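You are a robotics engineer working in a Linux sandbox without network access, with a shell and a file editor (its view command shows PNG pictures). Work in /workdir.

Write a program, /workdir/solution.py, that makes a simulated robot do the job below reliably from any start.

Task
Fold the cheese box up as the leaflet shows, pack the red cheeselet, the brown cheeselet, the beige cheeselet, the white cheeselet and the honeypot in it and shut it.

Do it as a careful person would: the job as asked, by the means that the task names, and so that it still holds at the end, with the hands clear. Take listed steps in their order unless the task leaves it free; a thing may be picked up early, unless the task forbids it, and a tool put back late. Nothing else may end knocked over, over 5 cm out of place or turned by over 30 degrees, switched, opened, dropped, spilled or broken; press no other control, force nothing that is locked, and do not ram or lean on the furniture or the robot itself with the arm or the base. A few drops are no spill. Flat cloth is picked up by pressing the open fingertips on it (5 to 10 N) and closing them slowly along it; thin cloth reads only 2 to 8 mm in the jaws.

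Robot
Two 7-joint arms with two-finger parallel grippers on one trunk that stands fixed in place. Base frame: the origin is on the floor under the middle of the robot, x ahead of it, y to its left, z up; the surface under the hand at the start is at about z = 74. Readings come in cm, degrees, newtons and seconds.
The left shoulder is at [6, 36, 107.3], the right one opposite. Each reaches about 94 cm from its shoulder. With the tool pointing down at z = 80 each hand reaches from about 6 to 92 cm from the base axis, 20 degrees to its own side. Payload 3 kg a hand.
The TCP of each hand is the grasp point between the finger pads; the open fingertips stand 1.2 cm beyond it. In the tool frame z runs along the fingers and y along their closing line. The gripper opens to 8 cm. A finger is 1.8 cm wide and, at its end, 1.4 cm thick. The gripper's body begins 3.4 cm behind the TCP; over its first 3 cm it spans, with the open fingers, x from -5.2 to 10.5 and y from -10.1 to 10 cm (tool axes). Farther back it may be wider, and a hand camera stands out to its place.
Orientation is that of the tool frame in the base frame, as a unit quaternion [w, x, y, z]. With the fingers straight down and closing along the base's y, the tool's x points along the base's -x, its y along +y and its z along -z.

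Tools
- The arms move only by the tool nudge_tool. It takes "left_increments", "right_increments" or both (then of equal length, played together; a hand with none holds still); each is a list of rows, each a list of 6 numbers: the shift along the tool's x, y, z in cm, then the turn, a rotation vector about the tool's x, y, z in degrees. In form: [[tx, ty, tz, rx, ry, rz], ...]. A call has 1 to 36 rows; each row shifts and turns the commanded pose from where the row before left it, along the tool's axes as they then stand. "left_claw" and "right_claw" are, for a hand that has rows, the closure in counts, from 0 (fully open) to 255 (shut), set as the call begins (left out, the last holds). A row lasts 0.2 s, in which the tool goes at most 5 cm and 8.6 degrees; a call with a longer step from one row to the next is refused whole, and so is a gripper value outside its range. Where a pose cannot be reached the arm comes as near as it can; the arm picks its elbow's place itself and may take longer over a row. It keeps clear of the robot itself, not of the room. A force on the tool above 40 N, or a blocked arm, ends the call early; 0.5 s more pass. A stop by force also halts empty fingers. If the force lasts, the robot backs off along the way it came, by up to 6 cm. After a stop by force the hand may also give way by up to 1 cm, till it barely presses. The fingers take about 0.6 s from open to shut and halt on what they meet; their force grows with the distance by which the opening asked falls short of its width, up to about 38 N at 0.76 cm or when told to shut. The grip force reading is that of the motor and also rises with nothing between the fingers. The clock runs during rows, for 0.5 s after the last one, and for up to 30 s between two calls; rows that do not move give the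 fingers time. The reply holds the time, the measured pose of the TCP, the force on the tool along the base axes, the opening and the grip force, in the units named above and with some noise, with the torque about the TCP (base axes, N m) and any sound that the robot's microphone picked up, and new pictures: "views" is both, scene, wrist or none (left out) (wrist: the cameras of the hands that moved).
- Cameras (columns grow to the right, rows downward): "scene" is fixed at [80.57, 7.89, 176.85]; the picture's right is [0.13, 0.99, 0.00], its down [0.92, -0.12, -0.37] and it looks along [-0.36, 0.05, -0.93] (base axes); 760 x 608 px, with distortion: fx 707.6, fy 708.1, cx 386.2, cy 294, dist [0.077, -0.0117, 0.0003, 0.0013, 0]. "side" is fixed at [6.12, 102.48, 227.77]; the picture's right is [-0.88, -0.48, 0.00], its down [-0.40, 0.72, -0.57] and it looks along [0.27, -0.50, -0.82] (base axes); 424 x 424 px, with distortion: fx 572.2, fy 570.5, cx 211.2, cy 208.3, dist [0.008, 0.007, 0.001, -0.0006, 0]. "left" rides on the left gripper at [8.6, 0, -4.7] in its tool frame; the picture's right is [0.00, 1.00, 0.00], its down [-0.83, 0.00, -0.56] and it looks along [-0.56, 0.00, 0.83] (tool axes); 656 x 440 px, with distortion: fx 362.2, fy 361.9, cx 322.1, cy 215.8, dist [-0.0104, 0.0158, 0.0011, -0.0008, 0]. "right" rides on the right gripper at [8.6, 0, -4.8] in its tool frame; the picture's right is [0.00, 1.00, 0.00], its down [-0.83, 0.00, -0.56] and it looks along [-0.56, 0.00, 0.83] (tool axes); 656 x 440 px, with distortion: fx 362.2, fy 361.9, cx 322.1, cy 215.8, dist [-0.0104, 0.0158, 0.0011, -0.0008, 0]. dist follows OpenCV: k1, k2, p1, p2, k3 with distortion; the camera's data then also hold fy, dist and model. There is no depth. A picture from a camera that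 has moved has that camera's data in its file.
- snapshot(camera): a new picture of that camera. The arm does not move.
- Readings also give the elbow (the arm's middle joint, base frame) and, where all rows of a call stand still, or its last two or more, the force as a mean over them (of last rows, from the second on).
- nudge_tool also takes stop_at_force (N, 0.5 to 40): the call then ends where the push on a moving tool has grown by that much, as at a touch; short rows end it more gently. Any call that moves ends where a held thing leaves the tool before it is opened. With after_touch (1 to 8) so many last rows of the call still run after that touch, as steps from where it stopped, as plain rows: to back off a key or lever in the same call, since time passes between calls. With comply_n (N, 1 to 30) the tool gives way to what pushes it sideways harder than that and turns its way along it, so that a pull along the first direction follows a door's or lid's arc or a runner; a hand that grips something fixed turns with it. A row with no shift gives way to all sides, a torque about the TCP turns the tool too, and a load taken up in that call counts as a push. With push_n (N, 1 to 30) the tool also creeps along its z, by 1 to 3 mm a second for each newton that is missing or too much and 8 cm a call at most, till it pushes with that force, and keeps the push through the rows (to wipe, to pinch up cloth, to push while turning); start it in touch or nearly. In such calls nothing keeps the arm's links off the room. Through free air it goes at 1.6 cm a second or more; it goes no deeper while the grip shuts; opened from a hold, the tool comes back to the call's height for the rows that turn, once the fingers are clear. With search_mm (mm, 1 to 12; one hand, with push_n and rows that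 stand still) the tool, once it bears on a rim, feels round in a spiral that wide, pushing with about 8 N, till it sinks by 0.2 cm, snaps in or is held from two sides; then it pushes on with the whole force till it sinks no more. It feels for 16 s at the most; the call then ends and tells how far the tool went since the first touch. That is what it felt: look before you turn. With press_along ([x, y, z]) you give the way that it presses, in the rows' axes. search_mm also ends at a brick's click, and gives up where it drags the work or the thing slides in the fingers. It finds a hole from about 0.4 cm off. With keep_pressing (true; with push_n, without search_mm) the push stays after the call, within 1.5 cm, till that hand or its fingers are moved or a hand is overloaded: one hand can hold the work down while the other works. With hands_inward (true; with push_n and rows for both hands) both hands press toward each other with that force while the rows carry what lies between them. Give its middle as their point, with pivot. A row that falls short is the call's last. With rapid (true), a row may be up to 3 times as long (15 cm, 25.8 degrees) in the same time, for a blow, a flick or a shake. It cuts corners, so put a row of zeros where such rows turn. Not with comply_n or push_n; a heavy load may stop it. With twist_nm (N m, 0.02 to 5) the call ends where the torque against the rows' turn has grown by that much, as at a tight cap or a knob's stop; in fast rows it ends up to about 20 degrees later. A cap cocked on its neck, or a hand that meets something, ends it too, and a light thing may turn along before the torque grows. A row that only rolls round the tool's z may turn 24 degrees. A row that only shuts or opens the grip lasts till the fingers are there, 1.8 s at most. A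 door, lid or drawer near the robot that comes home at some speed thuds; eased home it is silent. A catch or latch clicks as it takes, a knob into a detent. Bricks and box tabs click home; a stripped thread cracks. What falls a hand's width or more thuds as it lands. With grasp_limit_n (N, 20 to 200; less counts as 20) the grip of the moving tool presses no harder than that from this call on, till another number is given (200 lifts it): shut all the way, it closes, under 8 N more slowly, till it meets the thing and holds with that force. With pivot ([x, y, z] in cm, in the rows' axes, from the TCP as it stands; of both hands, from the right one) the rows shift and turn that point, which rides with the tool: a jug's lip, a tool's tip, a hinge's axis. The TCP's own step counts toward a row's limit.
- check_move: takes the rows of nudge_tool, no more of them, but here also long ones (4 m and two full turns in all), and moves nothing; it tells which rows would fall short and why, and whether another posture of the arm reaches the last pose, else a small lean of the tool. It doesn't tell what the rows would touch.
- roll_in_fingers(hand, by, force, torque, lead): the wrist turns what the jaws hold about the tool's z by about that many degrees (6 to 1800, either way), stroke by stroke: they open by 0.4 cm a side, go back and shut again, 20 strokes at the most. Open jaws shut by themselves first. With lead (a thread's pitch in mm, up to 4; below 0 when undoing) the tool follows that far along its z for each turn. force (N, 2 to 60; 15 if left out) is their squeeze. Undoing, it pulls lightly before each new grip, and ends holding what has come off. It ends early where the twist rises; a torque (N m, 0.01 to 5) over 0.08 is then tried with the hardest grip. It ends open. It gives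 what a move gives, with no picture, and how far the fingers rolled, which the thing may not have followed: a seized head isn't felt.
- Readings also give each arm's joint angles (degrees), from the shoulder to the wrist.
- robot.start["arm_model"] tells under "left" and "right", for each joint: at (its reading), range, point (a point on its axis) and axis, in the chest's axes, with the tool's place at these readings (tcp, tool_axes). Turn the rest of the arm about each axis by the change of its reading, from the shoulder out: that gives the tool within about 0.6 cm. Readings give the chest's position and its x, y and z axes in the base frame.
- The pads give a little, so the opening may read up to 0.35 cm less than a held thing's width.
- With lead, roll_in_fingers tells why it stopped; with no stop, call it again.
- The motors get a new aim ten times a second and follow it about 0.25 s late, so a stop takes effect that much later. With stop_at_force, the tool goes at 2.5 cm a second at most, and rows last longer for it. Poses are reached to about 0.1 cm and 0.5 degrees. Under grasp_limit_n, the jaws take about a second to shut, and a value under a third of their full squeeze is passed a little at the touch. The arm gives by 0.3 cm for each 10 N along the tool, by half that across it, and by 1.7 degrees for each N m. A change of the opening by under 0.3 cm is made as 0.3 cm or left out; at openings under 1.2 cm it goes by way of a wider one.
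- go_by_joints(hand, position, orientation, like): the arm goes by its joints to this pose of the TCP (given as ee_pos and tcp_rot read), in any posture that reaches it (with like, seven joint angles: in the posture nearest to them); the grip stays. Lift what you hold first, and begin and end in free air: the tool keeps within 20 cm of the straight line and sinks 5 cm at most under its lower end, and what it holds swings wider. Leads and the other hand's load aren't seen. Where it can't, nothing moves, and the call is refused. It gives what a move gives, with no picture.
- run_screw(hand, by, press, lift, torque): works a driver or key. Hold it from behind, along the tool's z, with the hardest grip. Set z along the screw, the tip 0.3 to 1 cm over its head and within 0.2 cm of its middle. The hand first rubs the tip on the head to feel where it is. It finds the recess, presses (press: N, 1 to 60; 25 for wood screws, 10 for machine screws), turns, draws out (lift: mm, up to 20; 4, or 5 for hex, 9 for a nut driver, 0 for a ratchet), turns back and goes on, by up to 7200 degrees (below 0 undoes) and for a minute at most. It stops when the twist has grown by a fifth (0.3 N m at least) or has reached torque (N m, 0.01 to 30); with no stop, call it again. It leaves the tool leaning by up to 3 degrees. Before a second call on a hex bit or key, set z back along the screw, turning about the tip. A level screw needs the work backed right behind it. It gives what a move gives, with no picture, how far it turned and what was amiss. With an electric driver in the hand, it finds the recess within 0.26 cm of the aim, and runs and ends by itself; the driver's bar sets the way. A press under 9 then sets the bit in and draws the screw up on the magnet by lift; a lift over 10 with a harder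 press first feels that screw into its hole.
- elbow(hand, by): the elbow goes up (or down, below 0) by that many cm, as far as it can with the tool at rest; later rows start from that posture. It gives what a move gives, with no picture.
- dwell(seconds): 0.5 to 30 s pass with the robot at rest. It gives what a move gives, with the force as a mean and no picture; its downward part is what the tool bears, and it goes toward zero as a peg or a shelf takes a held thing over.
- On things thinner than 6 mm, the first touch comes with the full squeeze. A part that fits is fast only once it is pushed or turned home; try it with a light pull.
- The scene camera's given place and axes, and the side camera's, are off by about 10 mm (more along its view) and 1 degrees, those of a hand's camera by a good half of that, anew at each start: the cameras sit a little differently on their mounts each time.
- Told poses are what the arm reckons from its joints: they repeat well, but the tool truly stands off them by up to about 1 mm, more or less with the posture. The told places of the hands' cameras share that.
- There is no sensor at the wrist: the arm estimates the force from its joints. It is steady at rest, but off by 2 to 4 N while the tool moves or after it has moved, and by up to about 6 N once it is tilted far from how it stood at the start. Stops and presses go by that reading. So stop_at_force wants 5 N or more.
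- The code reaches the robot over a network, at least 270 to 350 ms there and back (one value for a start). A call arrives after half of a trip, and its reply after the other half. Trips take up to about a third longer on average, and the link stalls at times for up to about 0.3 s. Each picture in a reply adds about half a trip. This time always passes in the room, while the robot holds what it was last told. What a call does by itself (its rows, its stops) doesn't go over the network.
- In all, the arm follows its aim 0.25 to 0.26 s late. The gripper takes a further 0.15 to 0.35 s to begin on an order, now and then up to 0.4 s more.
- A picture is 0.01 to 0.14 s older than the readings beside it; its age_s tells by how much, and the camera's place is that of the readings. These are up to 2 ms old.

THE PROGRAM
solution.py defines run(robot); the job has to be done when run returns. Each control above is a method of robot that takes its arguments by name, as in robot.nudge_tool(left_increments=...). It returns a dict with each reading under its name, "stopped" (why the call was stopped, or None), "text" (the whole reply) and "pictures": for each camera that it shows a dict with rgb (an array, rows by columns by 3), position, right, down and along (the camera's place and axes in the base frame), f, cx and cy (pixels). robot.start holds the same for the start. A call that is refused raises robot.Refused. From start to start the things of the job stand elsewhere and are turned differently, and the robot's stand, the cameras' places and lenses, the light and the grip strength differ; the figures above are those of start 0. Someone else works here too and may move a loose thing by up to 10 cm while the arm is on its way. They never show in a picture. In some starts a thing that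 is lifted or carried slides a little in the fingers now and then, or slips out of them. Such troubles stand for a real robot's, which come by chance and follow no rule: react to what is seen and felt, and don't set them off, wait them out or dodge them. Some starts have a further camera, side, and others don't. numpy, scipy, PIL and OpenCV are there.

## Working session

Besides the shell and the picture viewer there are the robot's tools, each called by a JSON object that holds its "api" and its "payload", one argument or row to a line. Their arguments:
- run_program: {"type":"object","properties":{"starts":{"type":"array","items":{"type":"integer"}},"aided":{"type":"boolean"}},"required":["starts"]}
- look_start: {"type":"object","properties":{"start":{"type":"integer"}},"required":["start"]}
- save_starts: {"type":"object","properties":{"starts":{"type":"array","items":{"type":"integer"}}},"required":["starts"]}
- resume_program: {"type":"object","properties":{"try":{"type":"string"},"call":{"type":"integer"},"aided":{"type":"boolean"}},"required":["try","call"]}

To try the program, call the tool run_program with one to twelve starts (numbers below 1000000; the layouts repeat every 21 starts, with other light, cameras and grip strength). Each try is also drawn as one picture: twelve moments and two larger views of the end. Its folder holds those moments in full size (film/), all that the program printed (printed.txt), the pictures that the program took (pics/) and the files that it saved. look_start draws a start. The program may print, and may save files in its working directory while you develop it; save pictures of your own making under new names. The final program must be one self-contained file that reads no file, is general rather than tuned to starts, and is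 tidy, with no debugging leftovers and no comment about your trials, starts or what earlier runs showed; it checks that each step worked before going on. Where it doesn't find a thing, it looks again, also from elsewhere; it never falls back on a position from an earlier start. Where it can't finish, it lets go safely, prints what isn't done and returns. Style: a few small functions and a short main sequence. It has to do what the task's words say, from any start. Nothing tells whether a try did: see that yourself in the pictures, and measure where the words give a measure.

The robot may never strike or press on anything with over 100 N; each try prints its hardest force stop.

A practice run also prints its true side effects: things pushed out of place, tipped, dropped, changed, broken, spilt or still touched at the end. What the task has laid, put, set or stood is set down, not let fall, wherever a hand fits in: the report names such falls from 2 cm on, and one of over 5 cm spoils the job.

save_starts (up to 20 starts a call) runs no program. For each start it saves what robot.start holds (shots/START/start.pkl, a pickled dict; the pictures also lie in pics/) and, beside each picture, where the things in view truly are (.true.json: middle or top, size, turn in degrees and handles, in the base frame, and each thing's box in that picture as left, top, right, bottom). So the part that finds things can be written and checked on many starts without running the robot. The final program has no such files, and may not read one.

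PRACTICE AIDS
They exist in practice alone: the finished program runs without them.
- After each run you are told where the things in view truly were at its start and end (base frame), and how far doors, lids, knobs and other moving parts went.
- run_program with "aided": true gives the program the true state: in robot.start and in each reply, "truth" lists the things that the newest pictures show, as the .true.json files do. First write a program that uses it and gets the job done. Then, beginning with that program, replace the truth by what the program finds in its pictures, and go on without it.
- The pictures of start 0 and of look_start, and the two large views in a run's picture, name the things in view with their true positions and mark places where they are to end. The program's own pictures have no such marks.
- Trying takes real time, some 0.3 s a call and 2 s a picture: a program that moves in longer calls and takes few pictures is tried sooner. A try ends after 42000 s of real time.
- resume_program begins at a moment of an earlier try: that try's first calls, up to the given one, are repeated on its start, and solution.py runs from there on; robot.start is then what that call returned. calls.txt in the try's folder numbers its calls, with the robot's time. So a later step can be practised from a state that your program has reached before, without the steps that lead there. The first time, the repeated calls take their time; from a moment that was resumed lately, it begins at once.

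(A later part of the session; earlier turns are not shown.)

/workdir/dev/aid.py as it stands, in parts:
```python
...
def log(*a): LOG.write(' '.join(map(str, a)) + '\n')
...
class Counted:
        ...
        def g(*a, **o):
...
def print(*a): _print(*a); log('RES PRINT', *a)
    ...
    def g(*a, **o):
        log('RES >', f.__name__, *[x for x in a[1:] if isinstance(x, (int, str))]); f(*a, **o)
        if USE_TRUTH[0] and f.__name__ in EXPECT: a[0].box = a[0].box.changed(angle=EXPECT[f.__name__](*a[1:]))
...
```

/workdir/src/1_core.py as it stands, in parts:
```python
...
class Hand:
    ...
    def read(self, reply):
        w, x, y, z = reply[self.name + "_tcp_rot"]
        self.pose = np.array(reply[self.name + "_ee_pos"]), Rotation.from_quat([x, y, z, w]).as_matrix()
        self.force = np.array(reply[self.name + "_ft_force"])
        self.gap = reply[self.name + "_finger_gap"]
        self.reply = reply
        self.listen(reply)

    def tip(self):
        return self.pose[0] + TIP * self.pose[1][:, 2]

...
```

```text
truly, at the start (base frame, cm): cheese box middle [57.8, 5.2, 74.1], turned 133.0 degrees; red cheeselet middle [69.1, 46.4, 75.2], turned 49.0 degrees; cheese box inside top [57.7, 5.1, 74.3], turned 133.0 degrees; brown cheeselet middle [56.3, 41.8, 75.2], turned -52.0 degrees; beige cheeselet middle [70.2, 31.1, 75.2], turned -110.0 degrees; white cheeselet middle [69.7, -37.7, 75.2], turned -136.0 degrees; honeypot middle [62.2, -25.0, 75.5], turned -13.0 degrees; cheese box left back ear middle [57.0, -10.8, 74.1], turned to 0.0 degrees (shut 90.0, open 0.0); cheese box left lid wing middle [48.0, -17.9, 74.1], turned to 0.0 degrees (shut 90.0, open 0.0); cheese box back wall middle [49.4, -2.7, 74.1], turned to -0.0 degrees (shut 90.0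, open 0.0); cheese box lid middle [41.3, -10.4, 74.1], turned to 0.0 degrees (shut 90.0, open 0.0); cheese box left side middle [65.4, -2.8, 74.1], turned to 0.0 degrees (shut 90.0, open 0.0); cheese box lid flap middle [33.6, -17.7, 74.1], turned to 0.0 degrees (shut 90.0, open 0.0); cheese box right front ear middle [58.7, 21.4, 74.1], turned to -0.0 degrees (shut 90.0, open 0.0); cheese box right side middle [50.2, 13.3, 74.1], turned to 0.0 degrees (shut 90.0, open 0.0); cheese box right lid wing middle [34.1, -3.3, 74.1], turned to 0.0 degrees (shut 90.0, open 0.0)
truly, at the end (base frame, cm): cheese box middle [56.2, 5.4, 74.2], turned -169.0 degrees; red cheeselet middle [69.1, 46.4, 75.2], turned 49.0 degrees; cheese box inside top [56.3, 5.2, 74.3], turned -169.0 degrees; brown cheeselet middle [56.3, 41.8, 75.2], turned -52.0 degrees; beige cheeselet middle [72.1, 37.2, 75.2], turned -110.0 degrees; white cheeselet middle [70.1, -40.9, 75.2], turned -137.0 degrees; honeypot middle [76.2, -25.2, 75.5], turned -11.0 degrees; cheese box wall top middle [54.5, 14.1, 79.1], turned to 87.5 degrees (shut 90.0, open 0.0); cheese box lid flap middle [62.6, -27.4, 74.2], turned to 1.3 degrees (shut 90.0, open 0.0); cheese box right lid wing middle [50.7, -19.2, 74.2], turned to 1.3 degrees (shut 90.0, open 0.0); cheese box front wall middle [54.5, 14.4, 76.6], turned to 89.4 degrees (shut 90.0, open 0.0); cheese box inner wall middle [54.6, 13.7, 76.7], turned to 91.6 degrees (shut 90.0, open 0.0); cheese box left front ear middle [60.2, 15.2, 76.6], turned to 89.6 degrees (shut 90.0, open 0.0); cheese box right front ear middle [48.9, 13.0, 76.6], turned to 89.6 degrees (shut 90.0, open 0.0); cheese box lid middle [60.6, -16.9, 74.2], turned to -0.6 degrees (shut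 90.0, open 0.0); cheese box right back ear middle [51.8, -6.4, 76.6], turned to 47.7 degrees (shut 90.0, open 0.0)
truly, parts that move: cheese box left back ear turns from 90 (shut) to 0 (open) degrees: 0 at the start, -10.7 to 49.2 on the way, 47.4 at the end; cheese box left lid wing turns from 90 (shut) to 0 (open) degrees: 0 at the start, 0 to 1.4 on the way, 1.3 at the end; cheese box back wall turns from 90 (shut) to 0 (open) degrees: -0 at the start, -4.6 to 19.9 on the way, 0.5 at the end; cheese box lid turns from 90 (shut) to 0 (open) degrees: 0 at the start, -2.6 to 3 on the way, -0.6 at the end; cheese box left side turns from 90 (shut) to 0 (open) degrees: 0 at the start, 0 to 141.1 on the way, 89.1 at the end; cheese box lid flap turns from 90 (shut) to 0 (open) degrees: 0 at the start, 0 to 2.1 on the way, 1.3 at the end; cheese box right front ear turns from 90 (shut) to 0 (open) degrees: -0 at the start, -0 to 136.7 on the way, 89.6 at the end; cheese box right side turns from 90 (shut) to 0 (open) degrees: 0 at the start, 0 to 127.3 on the way, 89.1 at the end

start 53: the program ran to its end; ended at 955 s after 376 calls; force stops 0; side effects: none; picture: runs/090_start53/film.png
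truly, at the start (base frame, cm): cheese box middle [63.8, 6.3, 74.1], turned -172.0 degrees; red cheeselet middle [61.2, 37.7, 75.2], turned 165.0 degrees; cheese box inside top [63.9, 6.1, 74.3], turned -172.0 degrees; brown cheeselet middle [69.5, 32.7, 75.2], turned -142.0 degrees; beige cheeselet middle [89.1, 20.6, 75.2], turned -157.0 degrees; white cheeselet middle [51.5, -30.6, 75.2], turned 169.0 degrees; honeypot middle [70.0, -44.5, 75.5], turned 172.0 degrees; cheese box right lid wing middle [56.9, -17.9, 74.1], turned to 0.0 degrees (shut 90.0, open 0.0); cheese box inner wall middle [61.5, 23.3, 74.1], turned to 0.0 degrees (shut 90.0, open 0.0); cheese box lid middle [66.9, -16.2, 74.1], turned to 0.0 degrees (shut 90.0, open 0.0); cheese box right front ear middle [51.3, 16.4, 74.1], turned to -0.0 degrees (shut 90.0, open 0.0); cheese box wall top middle [61.9, 20.6, 74.1], turned to -0.0 degrees (shut 90.0, open 0.0); cheese box right back ear middle [54.4, -6.7, 74.1], turned to 0.0 degrees (shut 90.0, open 0.0); cheese box lid flap middle [68.3, -26.8, 74.1], turned to 0.0 degrees (shut 90.0, open 0.0); cheese box front wall middle [62.3, 17.8, 74.1], turned to -0.0 degrees (shut 90.0, open 0.0); cheese box back wall middle [65.4, -5.2, 74.1], turned to -0.0 degrees (shut 90.0, open 0.0)
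truly, at the end (base frame, cm): cheese box middle [52.9, 3.4, 74.2], turned -175.0 degrees; red cheeselet middle [61.2, 37.7, 75.2], turned 165.0 degrees; cheese box inside top [52.9, 3.2, 74.3], turned -175.0 degrees; brown cheeselet middle [77.1, 34.0, 75.2], turned -141.0 degrees; beige cheeselet middle [89.1, 20.6, 75.2], turned -157.0 degrees; white cheeselet middle [51.1, -41.1, 75.2], turned 170.0 degrees; honeypot middle [70.0, -44.5, 75.5], turned 172.0 degrees; cheese box lid flap middle [55.9, -29.8, 74.2], turned to 1.2 degrees (shut 90.0, open 0.0); cheese box wall top middle [52.1, 12.2, 79.0], turned to 91.1 degrees (shut 90.0, open 0.0); cheese box lid middle [54.9, -19.2, 74.2], turned to -0.5 degrees (shut 90.0, open 0.0); cheese box right lid wing middle [44.9, -20.5, 74.2], turned to 1.2 degrees (shut 90.0, open 0.0); cheese box front wall middle [52.0, 12.5, 76.6], turned to 89.4 degrees (shut 90.0, open 0.0); cheese box left front ear middle [57.8, 12.7, 76.6], turned to 89.6 degrees (shut 90.0, open 0.0); cheese box inner wall middle [52.1, 11.8, 76.6], turned to 88.1 degrees (shut 90.0, open 0.0); cheese box right front ear middle [46.4, 11.7, 76.6], turned to 89.6 degrees (shut 90.0, open 0.0); cheese box left lid wing middle [65.0, -18.7, 74.2], turned to 1.3 degrees (shut 90.0, open 0.0)
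truly, parts that move: cheese box right lid wing turns from 90 (shut) to 0 (open) degrees: 0 at the start, 0 to 1.5 on the way, 1.2 at the end; cheese box inner wall turns from 90 (shut) to 0 (open) degrees: 0 at the start, 0 to 107.7 on the way, 88.1 at the end; cheese box lid turns from 90 (shut) to 0 (open) degrees: 0 at the start, -2.7 to 3 on the way, -0.5 at the end; cheese box right front ear turns from 90 (shut) to 0 (open) degrees: -0 at the start, -6.7 to 142.1 on the way, 89.6 at the end; cheese box wall top turns from 90 (shut) to 0 (open) degrees: -0 at the start, -0.1 to 98 on the way, 91.1 at the end; cheese box right back ear turns from 90 (shut) to 0 (open) degrees: 0 at the start, -6.8 to 49.6 on the way, 47.3 at the end; cheese box lid flap turns from 90 (shut) to 0 (open) degrees: 0 at the start, 0 to 2 on the way, 1.2 at the end; cheese box front wall turns from 90 (shut) to 0 (open) degrees: -0 at the start, -0.3 to 94 on the way, 89.4 at the end
To push the blank to its place: the fingers missed the brown cheeselet.

start 55: the program ran to its end; ended at 1048 s after 417 calls; force stops 1, the hardest at 40 N; side effects: none; picture: runs/090_start55/film.png
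truly, at the start (base frame, cm): cheese box middle [48.6, -4.4, 74.1], turned -64.0 degrees; red cheeselet middle [69.5, 42.9, 75.2], turned 68.0 degrees; cheese box inside top [48.7, -4.3, 74.3], turned -64.0 degrees; brown cheeselet middle [46.4, 24.9, 75.2], turned -76.0 degrees; beige cheeselet middle [70.0, 27.8, 75.2], turned 50.0 degrees; white cheeselet middle [69.4, -42.9, 75.2], turned 75.0 degrees; honeypot middle [54.0, -28.6, 75.5], turned -167.0 degrees; cheese box right side middle [53.4, -14.4, 74.1], turned to 0.0 degrees (shut 90.0, open 0.0); cheese box right back ear middle [63.8, -9.4, 74.1], turned to 0.0 degrees (shut 90.0, open 0.0); cheese box right front ear middle [42.8, -19.5, 74.1], turned to -0.0 degrees (shut 90.0, open 0.0); cheese box left back ear middle [54.2, 10.6, 74.1], turned to 0.0 degrees (shut 90.0, open 0.0); cheese box left side middle [43.8, 5.6, 74.1], turned to 0.0 degrees (shut 90.0, open 0.0); cheese box back wall middle [59.1, 0.6, 74.1], turned to -0.0 degrees (shut 90.0, open 0.0); cheese box front wall middle [38.1, -9.5, 74.1], turned to -0.0 degrees (shut 90.0, open 0.0); cheese box left lid wing middle [65.0, 14.7, 74.1], turned to 0.0 degrees (shut 90.0, open 0.0); cheese box right lid wing middle [73.7, -3.5, 74.1], turned to 0.0 degrees (shut 90.0, open 0.0)
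truly, at the end (base frame, cm): cheese box middle [52.1, -4.9, 74.2], turned 3.0 degrees; red cheeselet middle [69.5, 42.9, 75.2], turned 68.0 degrees; cheese box inside top [52.1, -4.8, 74.3], turned 3.0 degrees; brown cheeselet middle [44.0, 42.0, 75.2], turned -77.0 degrees; beige cheeselet middle [76.0, 33.1, 75.2], turned 50.0 degrees; white cheeselet middle [69.4, -42.9, 75.2], turned 75.0 degrees; honeypot middle [54.1, -37.0, 75.5], turned -167.0 degrees; cheese box lid flap middle [50.4, 28.4, 74.2], turned to 1.4 degrees (shut 90.0, open 0.0); cheese box wall top middle [52.6, -13.8, 79.1], turned to 87.5 degrees (shut 90.0, open 0.0); cheese box front wall middle [52.6, -14.1, 76.6], turned to 89.4 degrees (shut 90.0, open 0.0); cheese box lid middle [50.9, 17.8, 74.2], turned to -0.2 degrees (shut 90.0, open 0.0); cheese box inner wall middle [52.6, -13.4, 76.7], turned to 91.7 degrees (shut 90.0, open 0.0); cheese box left front ear middle [46.8, -14.1, 76.6], turned to 89.6 degrees (shut 90.0, open 0.0); cheese box right front ear middle [58.3, -13.4, 76.6], turned to 89.6 degrees (shut 90.0, open 0.0); cheese box right lid wing middle [61.0, 18.6, 74.2], turned to 1.3 degrees (shut 90.0, open 0.0); cheese box left lid wing middle [40.8, 17.6, 74.2], turned to 1.3 degrees (shut 90.0, open 0.0)
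truly, parts that move: cheese box right side turns from 90 (shut) to 0 (open) degrees: 0 at the start, 0 to 141 on the way, 89.1 at the end; cheese box right back ear turns from 90 (shut) to 0 (open) degrees: 0 at the start, -10.4 to 49.7 on the way, 47.5 at the end; cheese box right front ear turns from 90 (shut) to 0 (open) degrees: -0 at the start, -10.2 to 142.2 on the way, 89.6 at the end; cheese box left back ear turns from 90 (shut) to 0 (open) degrees: 0 at the start, -12.7 to 49.7 on the way, 47.5 at the end; cheese box left side turns from 90 (shut) to 0 (open) degrees: 0 at the start, 0 to 142 on the way, 89.1 at the end; cheese box back wall turns from 90 (shut) to 0 (open) degrees: -0 at the start, -5.3 to 19.3 on the way, 0.1 at the end; cheese box front wall turns from 90 (shut) to 0 (open) degrees: -0 at the start, -0.3 to 93.4 on the way, 89.4 at the end; cheese box left lid wing turns from 90 (shut) to 0 (open) degrees: 0 at the start, 0 to 1.5 on the way, 1.3 at the end

start 56: the program ran to its end; ended at 1113 s after 445 calls; force stops 0; side effects: none; picture: runs/090_start56/film.png
truly, at the start (base frame, cm): cheese box middle [62.9, 19.9, 74.1], turned 120.0 degrees; red cheeselet middle [55.9, 40.1, 75.2], turned -174.0 degrees; cheese box inside top [62.8, 19.8, 74.3], turned 120.0 degrees; brown cheeselet middle [82.0, 38.3, 75.2], turned -120.0 degrees; beige cheeselet middle [47.7, 52.5, 75.2], turned 36.0 degrees; white cheeselet middle [83.4, -38.0, 75.2], turned 75.0 degrees; honeypot middle [67.5, -23.1, 75.5], turned 81.0 degrees; cheese box right side middle [57.4, 29.6, 74.1], turned to 0.0 degrees (shut 90.0, open 0.0); cheese box right front ear middle [67.6, 35.4, 74.1], turned to -0.0 degrees (shut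 90.0, open 0.0); cheese box right back ear middle [47.4, 23.8, 74.1], turned to 0.0 degrees (shut 90.0, open 0.0); cheese box left lid wing middle [48.0, -0.3, 74.1], turned to 0.0 degrees (shut 90.0, open 0.0); cheese box lid flap middle [34.0, 3.4, 74.1], turned to 0.0 degrees (shut 90.0, open 0.0); cheese box front wall middle [73.0, 25.7, 74.1], turned to -0.0 degrees (shut 90.0, open 0.0); cheese box lid middle [43.2, 8.6, 74.1], turned to 0.0 degrees (shut 90.0, open 0.0); cheese box wall top middle [75.5, 27.1, 74.1], turned to -0.0 degrees (shut 90.0, open 0.0); cheese box inner wall middle [77.8, 28.5, 74.1], turned to 0.0 degrees (shut 90.0, open 0.0)
truly, at the end (base frame, cm): cheese box middle [55.1, 6.3, 74.1], turned -174.0 degrees; red cheeselet middle [55.9, 40.1, 75.2], turned -174.0 degrees; cheese box inside top [55.2, 6.1, 74.3], turned -174.0 degrees; brown cheeselet middle [79.0, 45.9, 75.2], turned -119.0 degrees; beige cheeselet middle [47.7, 52.5, 75.2], turned 36.0 degrees; white cheeselet middle [83.4, -38.0, 75.2], turned 75.0 degrees; honeypot middle [74.1, -42.0, 75.5], turned 81.0 degrees; cheese box wall top middle [53.8, 18.3, 78.4], turned to 41.1 degrees (shut 90.0, open 0.0); cheese box inner wall middle [54.0, 16.0, 79.5], turned to 67.8 degrees (shut 90.0, open 0.0); cheese box lid flap middle [58.9, -26.9, 74.2], turned to 1.2 degrees (shut 90.0, open 0.0); cheese box front wall middle [53.9, 16.8, 76.1], turned to 53.1 degrees (shut 90.0, open 0.0); cheese box left front ear middle [60.0, 16.0, 76.8], turned to 84.1 degrees (shut 90.0, open 0.0); cheese box right front ear middle [48.0, 14.8, 77.0], turned to 81.7 degrees (shut 90.0, open 0.0); cheese box right lid wing middle [47.7, -17.8, 74.2], turned to 1.2 degrees (shut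 90.0, open 0.0); cheese box lid middle [57.7, -16.3, 74.2], turned to -0.6 degrees (shut 90.0, open 0.0); cheese box left lid wing middle [67.8, -15.5, 74.2], turned to 1.2 degrees (shut 90.0, open 0.0)
truly, parts that move: cheese box right side turns from 90 (shut) to 0 (open) degrees: 0 at the start, 0 to 137.8 on the way, 82.2 at the end; cheese box right front ear turns from 90 (shut) to 0 (open) degrees: -0 at the start, -4.8 to 143.4 on the way, 81.7 at the end; cheese box right back ear turns from 90 (shut) to 0 (open) degrees: 0 at the start, -5 to 49 on the way, 46.9 at the end; cheese box left lid wing turns from 90 (shut) to 0 (open) degrees: 0 at the start, 0 to 1.5 on the way, 1.2 at the end; cheese box lid flap turns from 90 (shut) to 0 (open) degrees: 0 at the start, 0 to 2.1 on the way, 1.2 at the end; cheese box front wall turns from 90 (shut) to 0 (open) degrees: -0 at the start, -1.6 to 94.9 on the way, 53.1 at the end; cheese box lid turns from 90 (shut) to 0 (open) degrees: 0 at the start, -2.6 to 2.4 on the way, -0.6 at the end; cheese box wall top turns from 90 (shut) to 0 (open) degrees: -0 at the start, -0.1 to 72.2 on the way, 41.1 at the end
Stopped: could not roll the front wall over. Not done: fold the tray, fold the lid, pack the box, shut the box.

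start 60: the program ran to its end; ended at 1015 s after 405 calls; force stops 1, the hardest at 40 N; side effects: none; picture: runs/090_start60/film.png
truly, at the start (base frame, cm): cheese box middle [50.7, 10.7, 74.1], turned 126.0 degrees; red cheeselet middle [82.5, 25.5, 75.2], turned 151.0 degrees; cheese box inside top [50.6, 10.6, 74.3], turned 126.0 degrees; brown cheeselet middle [62.9, 37.1, 75.2], turned 38.0 degrees; beige cheeselet middle [71.2, 28.0, 75.2], turned 90.0 degrees; white cheeselet middle [58.2, -26.5, 75.2], turned 92.0 degrees; honeypot middle [69.4, -23.4, 75.5], turned -74.0 degrees; cheese box right side middle [44.2, 19.7, 74.1], turned to 0.0 degrees (shut 90.0, open 0.0); cheese box right front ear middle [53.7, 26.6, 74.1], turned to -0.0 degrees (shut 90.0, open 0.0); cheese box right back ear middle [34.8, 12.9, 74.1], turned to 0.0 degrees (shut 90.0, open 0.0); cheese box left back ear middle [47.9, -5.1, 74.1], turned to 0.0 degrees (shut 90.0, open 0.0); cheese box front wall middle [60.1, 17.5, 74.1], turned to -0.0 degrees (shut 90.0, open 0.0); cheese box left side middle [57.2, 1.7, 74.1], turned to -0.0 degrees (shut 90.0, open 0.0); cheese box wall top middle [62.4, 19.2, 74.1], turned to -0.0 degrees (shut 90.0, open 0.0); cheese box inner wall middle [64.6, 20.8, 74.1], turned to 0.0 degrees (shut 90.0, open 0.0); box leaflet middle [91.4, -8.0, 87.3], turned -90.0 degrees
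truly, at the end (base frame, cm): cheese box middle [53.6, 3.8, 74.2], turned -176.0 degrees; red cheeselet middle [82.5, 25.5, 75.2], turned 151.0 degrees; cheese box inside top [53.6, 3.6, 74.3], turned -176.0 degrees; brown cheeselet middle [62.9, 37.1, 75.2], turned 38.0 degrees; beige cheeselet middle [76.2, 33.1, 75.2], turned 89.0 degrees; white cheeselet middle [62.1, -41.0, 75.2], turned 90.0 degrees; honeypot middle [72.0, -41.1, 75.5], turned -14.0 degrees; cheese box lid flap middle [55.8, -29.5, 74.2], turned to 1.3 degrees (shut 90.0, open 0.0); cheese box wall top middle [53.0, 12.6, 79.1], turned to 90.5 degrees (shut 90.0, open 0.0); cheese box lid middle [55.1, -18.9, 74.2], turned to -0.4 degrees (shut 90.0, open 0.0); cheese box right lid wing middle [45.0, -19.9, 74.2], turned to 1.3 degrees (shut 90.0, open 0.0); cheese box front wall middle [53.0, 12.9, 76.6], turned to 89.4 degrees (shut 90.0, open 0.0); cheese box inner wall middle [53.0, 12.2, 76.6], turned to 88.6 degrees (shut 90.0, open 0.0); cheese box left front ear middle [58.8, 13.0, 76.6], turned to 89.6 degrees (shut 90.0, open 0.0); cheese box right front ear middle [47.3, 12.2, 76.6], turned to 89.6 degrees (shut 90.0, open 0.0); cheese box left lid wing middle [65.2, -18.6, 74.2], turned to 1.3 degrees (shut 90.0, open 0.0)
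truly, parts that move: cheese box right side turns from 90 (shut) to 0 (open) degrees: 0 at the start, 0 to 143.7 on the way, 89.4 at the end; cheese box right front ear turns from 90 (shut) to 0 (open) degrees: -0 at the start, -17.1 to 143.2 on the way, 89.6 at the end; cheese box right back ear turns from 90 (shut) to 0 (open) degrees: 0 at the start, -17.4 to 49.9 on the way, 47.3 at the end; cheese box left back ear turns from 90 (shut) to 0 (open) degrees: 0 at the start, -22.1 to 48.9 on the way, 46.9 at the end; cheese box front wall turns from 90 (shut) to 0 (open) degrees: -0 at the start, -0.7 to 94.6 on the way, 89.4 at the end; cheese box left side turns from 90 (shut) to 0 (open) degrees: -0 at the start, -0 to 145.5 on the way, 89.4 at the end; cheese box wall top turns from 90 (shut) to 0 (open) degrees: -0 at the start, -0.1 to 97.4 on the way, 90.5 at the end; cheese box inner wall turns from 90 (shut) to 0 (open) degrees: 0 at the start, 0 to 105.7 on the way, 88.6 at the end
To push the blank to its place: the fingers missed the white cheeselet.

start 61: the program ran to its end; ended at 1056 s after 414 calls; force stops 1, the hardest at 40 N; side effects: none; picture: runs/090_start61/film.png
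truly, at the start (base frame, cm): cheese box middle [63.4, 24.0, 74.1], turned 53.0 degrees; red cheeselet middle [92.7, 29.7, 75.2], turned -45.0 degrees; cheese box inside top [63.2, 24.1, 74.3], turned 53.0 degrees; brown cheeselet middle [89.3, 48.8, 75.2], turned -175.0 degrees; beige cheeselet middle [76.5, 51.3, 75.2], turned 170.0 degrees; white cheeselet middle [81.7, -19.7, 75.2], turned -153.0 degrees; honeypot middle [55.3, -3.1, 75.5], turned -61.0 degrees; cheese box left front ear middle [65.9, 8.0, 74.1], turned to -0.0 degrees (shut 90.0, open 0.0); cheese box lid flap middle [36.9, 44.2, 74.1], turned to 0.0 degrees (shut 90.0, open 0.0); cheese box left side middle [56.6, 15.1, 74.1], turned to 0.0 degrees (shut 90.0, open 0.0)
truly, at the end (base frame, cm): cheese box middle [54.9, -3.7, 74.2], turned 0.0 degrees; red cheeselet middle [92.7, 29.7, 75.2], turned -45.0 degrees; cheese box inside top [54.9, -3.5, 74.3], turned 0.0 degrees; brown cheeselet middle [89.3, 48.8, 75.2], turned -175.0 degrees; beige cheeselet middle [76.5, 51.3, 75.2], turned 170.0 degrees; white cheeselet middle [81.7, -19.7, 75.2], turned -153.0 degrees; honeypot middle [55.1, -37.0, 75.5], turned -61.0 degrees; cheese box lid flap middle [54.7, 29.7, 74.2], turned to 1.4 degrees (shut 90.0, open 0.0); cheese box wall top middle [54.9, -12.5, 79.1], turned to 90.2 degrees (shut 90.0, open 0.0); cheese box lid middle [54.8, 19.1, 74.2], turned to -0.1 degrees (shut 90.0, open 0.0); cheese box front wall middle [54.9, -12.9, 76.6], turned to 89.4 degrees (shut 90.0, open 0.0); cheese box right lid wing middle [64.9, 19.4, 74.2], turned to 1.3 degrees (shut 90.0, open 0.0); cheese box inner wall middle [54.9, -12.1, 76.6], turned to 88.9 degrees (shut 90.0, open 0.0);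 cheese box left lid wing middle [44.7, 19.3, 74.2], turned to 1.3 degrees (shut 90.0, open 0.0); cheese box right front ear middle [60.7, -12.5, 76.6], turned to 89.6 degrees (shut 90.0, open 0.0); cheese box left front ear middle [49.2, -12.5, 76.6], turned to 89.6 degrees (shut 90.0, open 0.0)
truly, parts that move: cheese box left front ear turns from 90 (shut) to 0 (open) degrees: -0 at the start, -16.9 to 145.7 on the way, 89.6 at the end; cheese box lid flap turns from 90 (shut) to 0 (open) degrees: 0 at the start, 0 to 2 on the way, 1.4 at the end; cheese box left side turns from 90 (shut) to 0 (open) degrees: 0 at the start, 0 to 143.7 on the way, 89.3 at the end; cheese box back wall turns from 90 (shut) to 0 (open) degrees: -0 at the start, -5.6 to 18.9 on the way, 0.1 at the end; cheese box lid turns from 90 (shut) to 0 (open) degrees: -0 at the start, -2.6 to 4.4 on the way, -0.1 at the end; cheese box right back ear turns from 90 (shut) to 0 (open) degrees: 0 at the start, -12.1 to 49.3 on the way, 47.2 at the end; cheese box left back ear turns from 90 (shut) to 0 (open) degrees: 0 at the start, -17.3 to 49.4 on the way, 47.1 at the end; cheese box right lid wing turns from 90 (shut) to 0 (open) degrees: 0 at the start, 0 to 1.5 on the way, 1.3 at the end
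```

```bash
cd /workdir; for d in runs/090*; do r=$(basename $d); echo "$r $(grep -h 'RES weak' $d/log.txt) $(dev/tt $r | grep -E '^down' | cut -c5-110) clicks:$(grep -c 'heard: click' $d/log.txt) loops:$(awk '/T down/{p=1} p&&/g1\.[23]/{n++} END{print n}' $d/log.txt)"; done; dev/q 090_start56 900 | tail -3; awk '/RES > roll_front/{p=1} p{print}' runs/090_start56/log.txt | sed -E 's/  +/ /g; s/\[ /[/g; s/ \]/]/g; s/ q \[[^]]*\]//; s/ oF \[[^]]*\]//; s/ err \[[^]]*\]//; s/ r[0-9.]+ F/ F/; s/STOP stopped in row ([0-9]+)[^:]*: the force on the tool changed[^[]*/TOUCH\1/; s/ tip//; s/^RES //' | sed -n '8,60p' | cut -c1-130
```

```text
090_start43 RES weak 0  [-8.31 0.79] F [3 3] g3.32 box [-0.1 -0.8] FR=89 TO=96 IN=53 s-=90 s+=90 e--=90 e+-=90  clicks:1 loops:5
090_start44 RES weak 0  [-8.23 0.82] F [4 4] g3.33 box [0 -0.7] FR=88 TO=96 IN=54 s-=90 s+=90 e--=90 e+-=90  clicks:1 loops:7
090_start48 RES weak 0  [-7.94 1.77] F [1 3] g3.31 box [-0.1 -0.4] FR=90 TO=98 IN=46 s-=90 s+=90 e--=90 e+-=90  clicks:1 loops:5
090_start49 RES weak 1  [-7.8 1.86] F [0 4] g3.33 box [0 -0.2] FR=88 TO=97 IN=47 s-=90 s+=90 e--=90 e+-=90  clicks:1 loops:5
090_start50 RES weak 1  [-7.88 1.76] F [2 4] g3.31 box [-0.1 -0.2] FR=89 TO=97 IN=48 s-=90 s+=90 e--=90 e+-=90  clicks:1 loops:6
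090_start51 RES weak 1  [-7.91 1.84] F [0 4] g3.31 box [-0 -0.3] FR=90 TO=97 IN=46 s-=90 s+=90 e--=90 e+-=90  clicks:1 loops:6
090_start52 RES weak 1  [-8.05 1.48] F [-0 4] g3.27 box [-0 -0.4] FR=88 TO=96 IN=52 s-=90 s+=90 e--=90 e+-=90  clicks:1 loops:6
090_start53 RES weak 1  [-8.32 0.9] F [3 6] g3.34 box [-0.1 -0.8] FR=88 TO=96 IN=54 s-=90 s+=90 e--=90 e+-=90  clicks:1 loops:5
090_start55 RES weak 1  [-7.86 1.93] F [1 7] g3.28 box [0 -0.1] FR=90 TO=97 IN=47 s-=90 s+=90 e--=90 e+-=90  clicks:1 loops:6
090_start56 RES weak 1  [-8.06 1.68] F [1 5] g3.36 box [0.2 -0.3] FR=88 TO=62 IN=86 s-=87 s+=87 e--=89 e+-=89  clicks:0 loops:9
090_start60 RES weak 0  [-8.03 1.8] F [2 5] g3.34 box [-0.2 -0.2] FR=88 TO=97 IN=49 s-=90 s+=90 e--=90 e+-=90  clicks:1 loops:5
090_start61 RES weak 1  [-7.91 1.86] F [2 6] g3.26 box [0 -0.4] FR=90 TO=97 IN=47 s-=90 s+=90 e--=90 e+-=90  clicks:1 loops:6
T open tip [-8.77 1.26] F [0. 1.] g8.00 box [0.1 -0.8] FR=60 TO=41 IN=71 s-=85 s+=86 e--=85 e+-=86  #445 [54.9 6.1 186.4] FR=53(-3) TO=41(+54) IN=68(-68) s-~83 e--=82(-7) s+~86 e+-=84(-9) 
PRINT Stopped: could not roll the front wall over. Not done: fold the tray, fold the lid, pack the box, shut the box.
END call 445
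#375 t979 L 12 [0.04 -23.35 12.] F [0. 0.8 1.7] g2.44/0 
#376 t981 L 5 [-0.02 -23.38 1.37] F [-0.3 1.4 1.8] g2.44/0 
#378 t991 L 39 [-0.01 -8.41 5.93] F [-1.2 -1.1 17.] g2.41/0 
#379 t992 L 3 [-0. -8.39 5.75] F [-2.8 -1.9 22.3] g2.38/0 
#380 t995 L 8 [-0.03 -8.47 5.79] F [-2. -4.1 14.6] g2.38/0 
#381 t996 L 3 [-0.01 -8.47 5.62] F [-2.5 -3.4 19.4] g2.38/0 
#382 t1000 L 14 [-0.03 -8.51 5.59] F [-1.6 -1.9 9.6] g2.38/0 
#383 t1002 L 3 [-0.02 -8.52 5.47] F [-2.5 -4.3 14.4] g2.35/0 
#384 t1004 L 8 [-0.04 -8.47 5.51] F [-0.2 -1. 6.2] g2.41/0 
#385 t1007 L 11 [0. -8.46 3.73] F [1. 3.4 6.8] g2.49/1 
#386 t1010 L 1 [-0.03 -8.37 3.91] F [0.3 0.6 3.9] g3.33/0 
#387 t1013 L 13 [-0.1 -8.06 1.68] F [0.7 1. 4.9] g3.36/0 
#388 t1014 R 2 [-0.25 15.58 1.09] F [-1.1 -1.3 -0.7] g8.00/0 
#389 t1016 R 3 [-0.23 15.55 13.] F [0.4 -1.2 -1.5] g8.00/0 
T down [-8.06 1.68] F [1. 5.] g3.36 box [0.2 -0.3] FR=88 TO=62 IN=86 s-=87 s+=87 e--=89 e+-=89 
#391 t1018 L 3 [-0.01 -8.37 1.31] F [-2.1 1.3 4.] g2.17/3 
#392 t1020 L 2 [-0.07 -8.68 1.18] F [-1.2 0.3 -0.1] g0.93/29 
#393 t1022 L 4 [-0.07 -8.78 1.24] F [0.1 0.5 1.4] g0.93/28 
#394 t1024 L 5 [-0.04 -8.76 1.32] F [0.5 -0.2 2.] g0.93/29 
#395 t1026 L 4 [-0.04 -8.79 1.23] F [0.2 0.8 1.9] g0.93/29 
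#396 t1028 L 5 [-0.01 -8.75 1.3] F [0.4 -1.3 2.9] g0.93/29 
#397 t1029 L 1 [0.02 -8.8 1.2] F [1.5 0.7 -0.6] g1.16/2 
#398 t1031 L 6 [0.02 -8.79 0.89] F [0.4 0.4 0.3] g1.19/2 TOUCH6
#399 t1033 L 4 [0.06 -8.77 0.84] F [-1. -2.5 21.3] g1.22/3 
#400 t1035 L 1 [0.04 -8.82 0.82] F [-0.9 -3.9 21.5] g1.07/23 
#401 t1037 L 1 [0.06 -8.85 0.86] F [-0.3 0.3 3.7] g1.13/2 
#402 t1038 L 2 [-0.04 -8.87 1.45] F [0.2 1.5 0.3] g1.13/2 
#403 t1040 L 2 [-0.02 -8.68 1.16] F [0.1 0.7 0.8] g0.90/29 
#404 t1042 L 4 [-0.06 -8.74 1.21] F [0.6 0.5 0.] g0.90/29 
#405 t1044 L 5 [-0.02 -8.78 1.24] F [0.5 0.3 2.] g0.93/30 
#406 t1045 L 4 [-0.07 -8.75 1.18] F [0.3 1.3 1.] g0.90/29 
#407 t1047 L 5 [0.03 -8.77 1.28] F [-0.7 0.1 0.6] g0.90/29 
#408 t1049 L 1 [-0.05 -8.78 1.22] F [0.8 0.9 -1.2] g1.16/2 
#409 t1051 L 6 [-0.02 -8.77 0.91] F [1.4 0.4 1.9] g1.16/2 TOUCH5
#410 t1052 L 4 [0.05 -8.74 0.84] F [-2.9 -3.6 23.9] g1.25/5 
#411 t1054 L 1 [0.05 -8.82 0.81] F [-2. -4.1 24.1] g0.93/28 
#412 t1057 L 1 [0.04 -8.81 0.82] F [0. 1.4 0.5] g1.33/0 
#413 t1058 L 2 [-0.11 -8.84 1.4] F [0.9 -0.3 0.4] g1.33/0 
#414 t1059 L 2 [0.08 -8.63 1.36] F [-0.2 1.1 3.9] g0.93/29 
#415 t1061 L 4 [0.07 -8.77 1.41] F [1.1 1.8 3.5] g0.93/29 
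#416 t1063 L 5 [0.05 -8.71 1.37] F [1. -0.6 3.1] g0.93/29 
#417 t1064 L 4 [0.02 -8.78 1.42] F [-0.5 -0.3 6.4] g0.93/29 
#418 t1066 L 5 [0.02 -8.71 1.37] F [0.2 -0.7 5.4] g0.93/29 
#419 t1068 L 1 [-0.05 -8.75 1.19] F [0. 0.7 0.2] g1.16/2 
#420 t1070 L 6 [0.03 -8.8 0.9] F [-1.3 0.4 0.8] g1.16/2 TOUCH6
#421 t1072 L 4 [0.11 -8.72 0.84] F [-4.5 -6.1 28.4] g1.28/4 
#422 t1073 L 1 [0.12 -8.79 0.83] F [-1.3 -5.6 28.2] g1.13/29 
#423 t1076 L 1 [0.13 -8.8 0.87] F [-0.5 0.8 3.3] g1.25/3 
#424 t1077 L 2 [-0.05 -8.78 1.16] F [-0.1 -0.5 0.7] g1.22/2 
#425 t1078 L 1 [-0.03 -8.7 1.23] F [0.4 1. -0.1] g0.93/29 
#426 t1080 L 4 [0.01 -8.79 1.29] F [0.8 1.8 0.8] g0.93/29 
#427 t1082 L 5 [0.01 -8.75 1.33] F [-0.6 0.6 0.] g0.93/29 
#428 t1084 L 4 [0.01 -8.8 1.25] F [0.5 1.4 0.4] g0.90/29 
```

```bash
cd /workdir && for r in 090_start43 090_start53 090_start44; do echo $r; awk '/RES > roll_front/{p=1} p{print}' runs/$r/log.txt | sed -E 's/  +/ /g; s/\[ /[/g; s/ \]/]/g; s/ q \[[^]]*\]//; s/ oF \[[^]]*\]//; s/ r[0-9.]+ F/ F/; s/STOP stopped in row ([0-9]+)[^:]*: the force on the tool changed[^[]*/TOUCH\1/; s/ tip//; s/^RES //' | sed -n '16,24p' | cut -c1-200; done; grep -h "its limit\|passed" runs/090*/log.txt | sed -E 's/  +/ /g; s/ q \[[^]]*\]//; s/ err \[[^]]*\]//' | cut -c1-170
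```

```text
090_start43
#415 t1045 L 8 [-0.05 -8.37 5.55] err [-0.05 0.1 0.25] F [-0.6 0. 3.7] g2.42/0 
#416 t1048 L 11 [0. -8.38 3.91] err [-0.01 0.18 0.51] F [-0.5 2.9 9.7] g2.47/1 
#417 t1050 L 1 [-0.05 -8.15 4.43] err [-0.07 0.41 1.03] F [1.3 0.1 1.7] g3.28/0 
#418 t1055 L 16 [0.02 -8.31 0.79] err [0.03 -0.26 -0.81] F [-1.7 3.2 3.4] g3.32/1 
#419 t1056 R 2 [-0.16 15.58 1.03] err [-0.27 0.04 -0.76] F [2. -1.7 -2.1] g8.00/0 
#420 t1057 R 3 [-0.08 15.56 12.99] err [0.08 -0.02 -0.01] F [0.4 0.9 -3.4] g8.00/0 
T down [-8.31 0.79] F [3. 3.] g3.32 box [-0.1 -0.8] FR=89 TO=96 IN=53 s-=90 s+=90 e--=90 e+-=90 
#422 t1060 L 3 [0.05 -8.72 0.6] err [0.03 -0.3 -0.6] F [-2.2 3.4 7.4] g2.63/17 
#423 t1062 L 2 [0.09 -8.98 0.58] err [0.06 -0.26 -0.62] F [-3.1 3.4 7.1] g2.54/28 
090_start53
#347 t892 L 8 [-0.03 -8.4 5.58] err [-0.04 0.08 0.28] F [-1.9 0.1 5.6] g2.39/0 
#348 t895 L 11 [0.05 -8.43 3.97] err [0.04 0.14 0.57] F [-0.9 2.4 12.5] g2.42/1 
#349 t898 L 1 [0.04 -8.13 4.5] err [0.02 0.43 1.1] F [-1.5 -1.9 2.7] g3.29/0 
#350 t902 L 16 [-0.06 -8.32 0.9] err [-0.05 -0.27 -0.7] F [-0.7 2.7 6.1] g3.34/2 
#351 t903 R 2 [-0.1 15.61 1.22] err [-0.06 0.15 -0.55] F [2.4 0.5 -1.] g7.97/0 
#352 t905 R 3 [-0.06 15.57 13.] err [0.04 -0.04 0.] F [1.2 1.3 -0.4] g7.97/0 
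T down [-8.32 0.9] F [3. 6.] g3.34 box [-0.1 -0.8] FR=88 TO=96 IN=54 s-=90 s+=90 e--=90 e+-=90 
#354 t907 L 3 [0. -8.75 0.7] err [-0.03 -0.33 -0.5] F [-5. 0.6 9.4] g2.57/19 
#355 t908 L 2 [0.05 -8.96 0.69] err [0.02 -0.23 -0.51] F [-1. 2.7 7.6] g2.48/39 
090_start44
#400 t1012 L 8 [-0.01 -8.41 5.51] err [-0.01 0.07 0.21] F [-1.4 -0.5 2.] g2.36/0 
#401 t1014 L 11 [0.05 -8.34 3.93] err [0.04 0.24 0.53] F [-2.5 0.8 8.4] g2.38/0 
#402 t1017 L 1 [0.05 -8.14 4.47] err [0.04 0.42 1.07] F [-1.9 1.4 1.] g3.30/0 
#403 t1021 L 16 [-0.09 -8.23 0.82] err [-0.08 -0.2 -0.78] F [-2.6 4.1 4.4] g3.33/1 
#404 t1023 R 2 [-0.03 15.69 1.19] err [-0.03 0.19 -0.59] F [2.5 1.5 0.3] g7.99/0 
#405 t1024 R 3 [-0.14 15.72 13.] err [-0.11 0.02 0.] F [0.8 1.7 -0.2] g7.99/0 
T down [-8.23 0.82] F [4. 4.] g3.33 box [0. -0.7] FR=88 TO=96 IN=54 s-=90 s+=90 e--=90 e+-=90 
#407 t1026 L 3 [0. -8.7 0.65] err [-0.03 -0.28 -0.55] F [-6.6 0.8 10.5] g2.64/24 
#408 t1028 L 2 [0.05 -8.84 0.64] err [0.02 -0.13 -0.56] F [-5.5 3.1 11.1] g2.62/36 
#438 t1077 L 1 tip [ 0.22 -8.65 0.58] r1.2 F [-0.7 -0.2 0.8] g1.26/0 oF [ 1.6 2. -0.1] STOP stopped in row 1 (left hand): the force on the tool passed its limit at 40 N (
#160 t368 R 16 tip [-14.5 20.99 -0.04] r0.2 F [0.3 2.3 1. ] g0.56/3 oF [-0.2 -1.9 0. ] STOP stopped in row 9 (right hand): the force on the tool passed its limit at 40 N 
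#357 t918 L 1 tip [-6.03 11.23 2.6 ] r0.1 F [ 0.7 -1.8 -0.4] g2.99/0 oF [0.8 0.6 0.9] STOP stopped in row 1 (right hand): the force on the tool passed its limit at 40 N (
#275 t721 R 1 tip [ 6.09 11.21 2.54] r0.6 F [ 1.2 -0.2 2.1] g2.96/0 oF [ 1.5 -1.5 -1. ] STOP stopped in row 1 (left hand): the force on the tool passed its limit at 40 N 
#262 t687 L 1 tip [ 5.98 11.29 2.58] r0.3 F [-0.3 0.3 -0.1] g2.97/0 oF [-1.3 1.4 -1.3] STOP stopped in row 1 (right hand): the force on the tool passed its limit at 40 N 
#93 t239 L 16 tip [-9.3 33.76 0. ] r0.3 F [0.9 0. 1.2] g1.00/0 oF [-0.3 0.9 0.6] STOP stopped in row 11 (left hand): the force on the tool passed its limit at 40 N (the r
```

```bash
cd /workdir && cat > dev/t19.py <<'EOF'
import sys,re,glob
for d in sorted(glob.glob('/workdir/runs/'+sys.argv[1]+'*')):
    L=open(d+'/log.txt').read().split('RES > roll_front')
    if len(L)<2: continue
    out=[];on=False
    for l in L[1].split('\n'):
        m=re.match(r'#\d+ t\d+ \w (\d+) tip \[([^]]*)\] err \[[^]]*\] r\S+ F \[([^]]*)\] g(\S+)/',l)
        if not m: continue
        n=int(m[1]);tip=[float(x) for x in m[2].split()];F=[float(x) for x in m[3].split()]
        if n>30: on=True
        if on:
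            if float(m[4])>3: break
            out.append('%.2f/%2.0f'%(tip[2],F[2]))
    print(d[-7:],' '.join(out))
EOF
python3 dev/t19.py 090
```

```text
start43 5.80/12 5.62/16 5.71/ 9 5.53/13 5.49/ 3 5.30/ 6 5.55/ 4 3.91/10
start44 5.79/10 5.59/15 5.65/ 5 5.42/10 5.54/ 5 5.25/ 7 5.51/ 2 3.93/ 8
start48 5.77/13 5.58/18 5.65/11 5.49/16 5.44/ 4 5.33/10 5.46/ 5 3.84/10
start49 5.89/16 5.69/19 5.86/13 5.63/17 5.65/ 7 5.49/11 5.61/ 4 3.75/ 7
start50 5.89/17 5.70/23 5.77/12 5.57/16 5.58/ 8 5.41/13 5.52/ 4 3.63/ 6
start51 5.79/11 5.60/16 5.69/ 8 5.50/13 5.53/ 4 5.37/10 5.52/ 4 3.88/11
start52 5.91/15 5.74/20 5.80/13 5.59/16 5.71/ 9 5.46/14 5.59/ 8 5.43/ 7
start53 5.85/12 5.64/16 5.76/ 9 5.54/13 5.59/ 5 5.38/10 5.58/ 6 3.97/12
start55 5.76/11 5.53/15 5.58/ 7 5.30/10 5.55/ 6 5.27/ 8 5.56/ 6 4.03/14
start56 5.93/17 5.75/22 5.79/15 5.62/19 5.59/10 5.47/14 5.51/ 6 3.73/ 7
start60 5.84/15 5.68/21 5.75/13 5.56/17 5.62/ 8 5.40/15 5.50/ 4 3.68/ 8
start61 5.93/13 5.74/20 5.81/12 5.62/16 5.62/ 8 5.43/14 5.53/ 3 3.81/ 8
```

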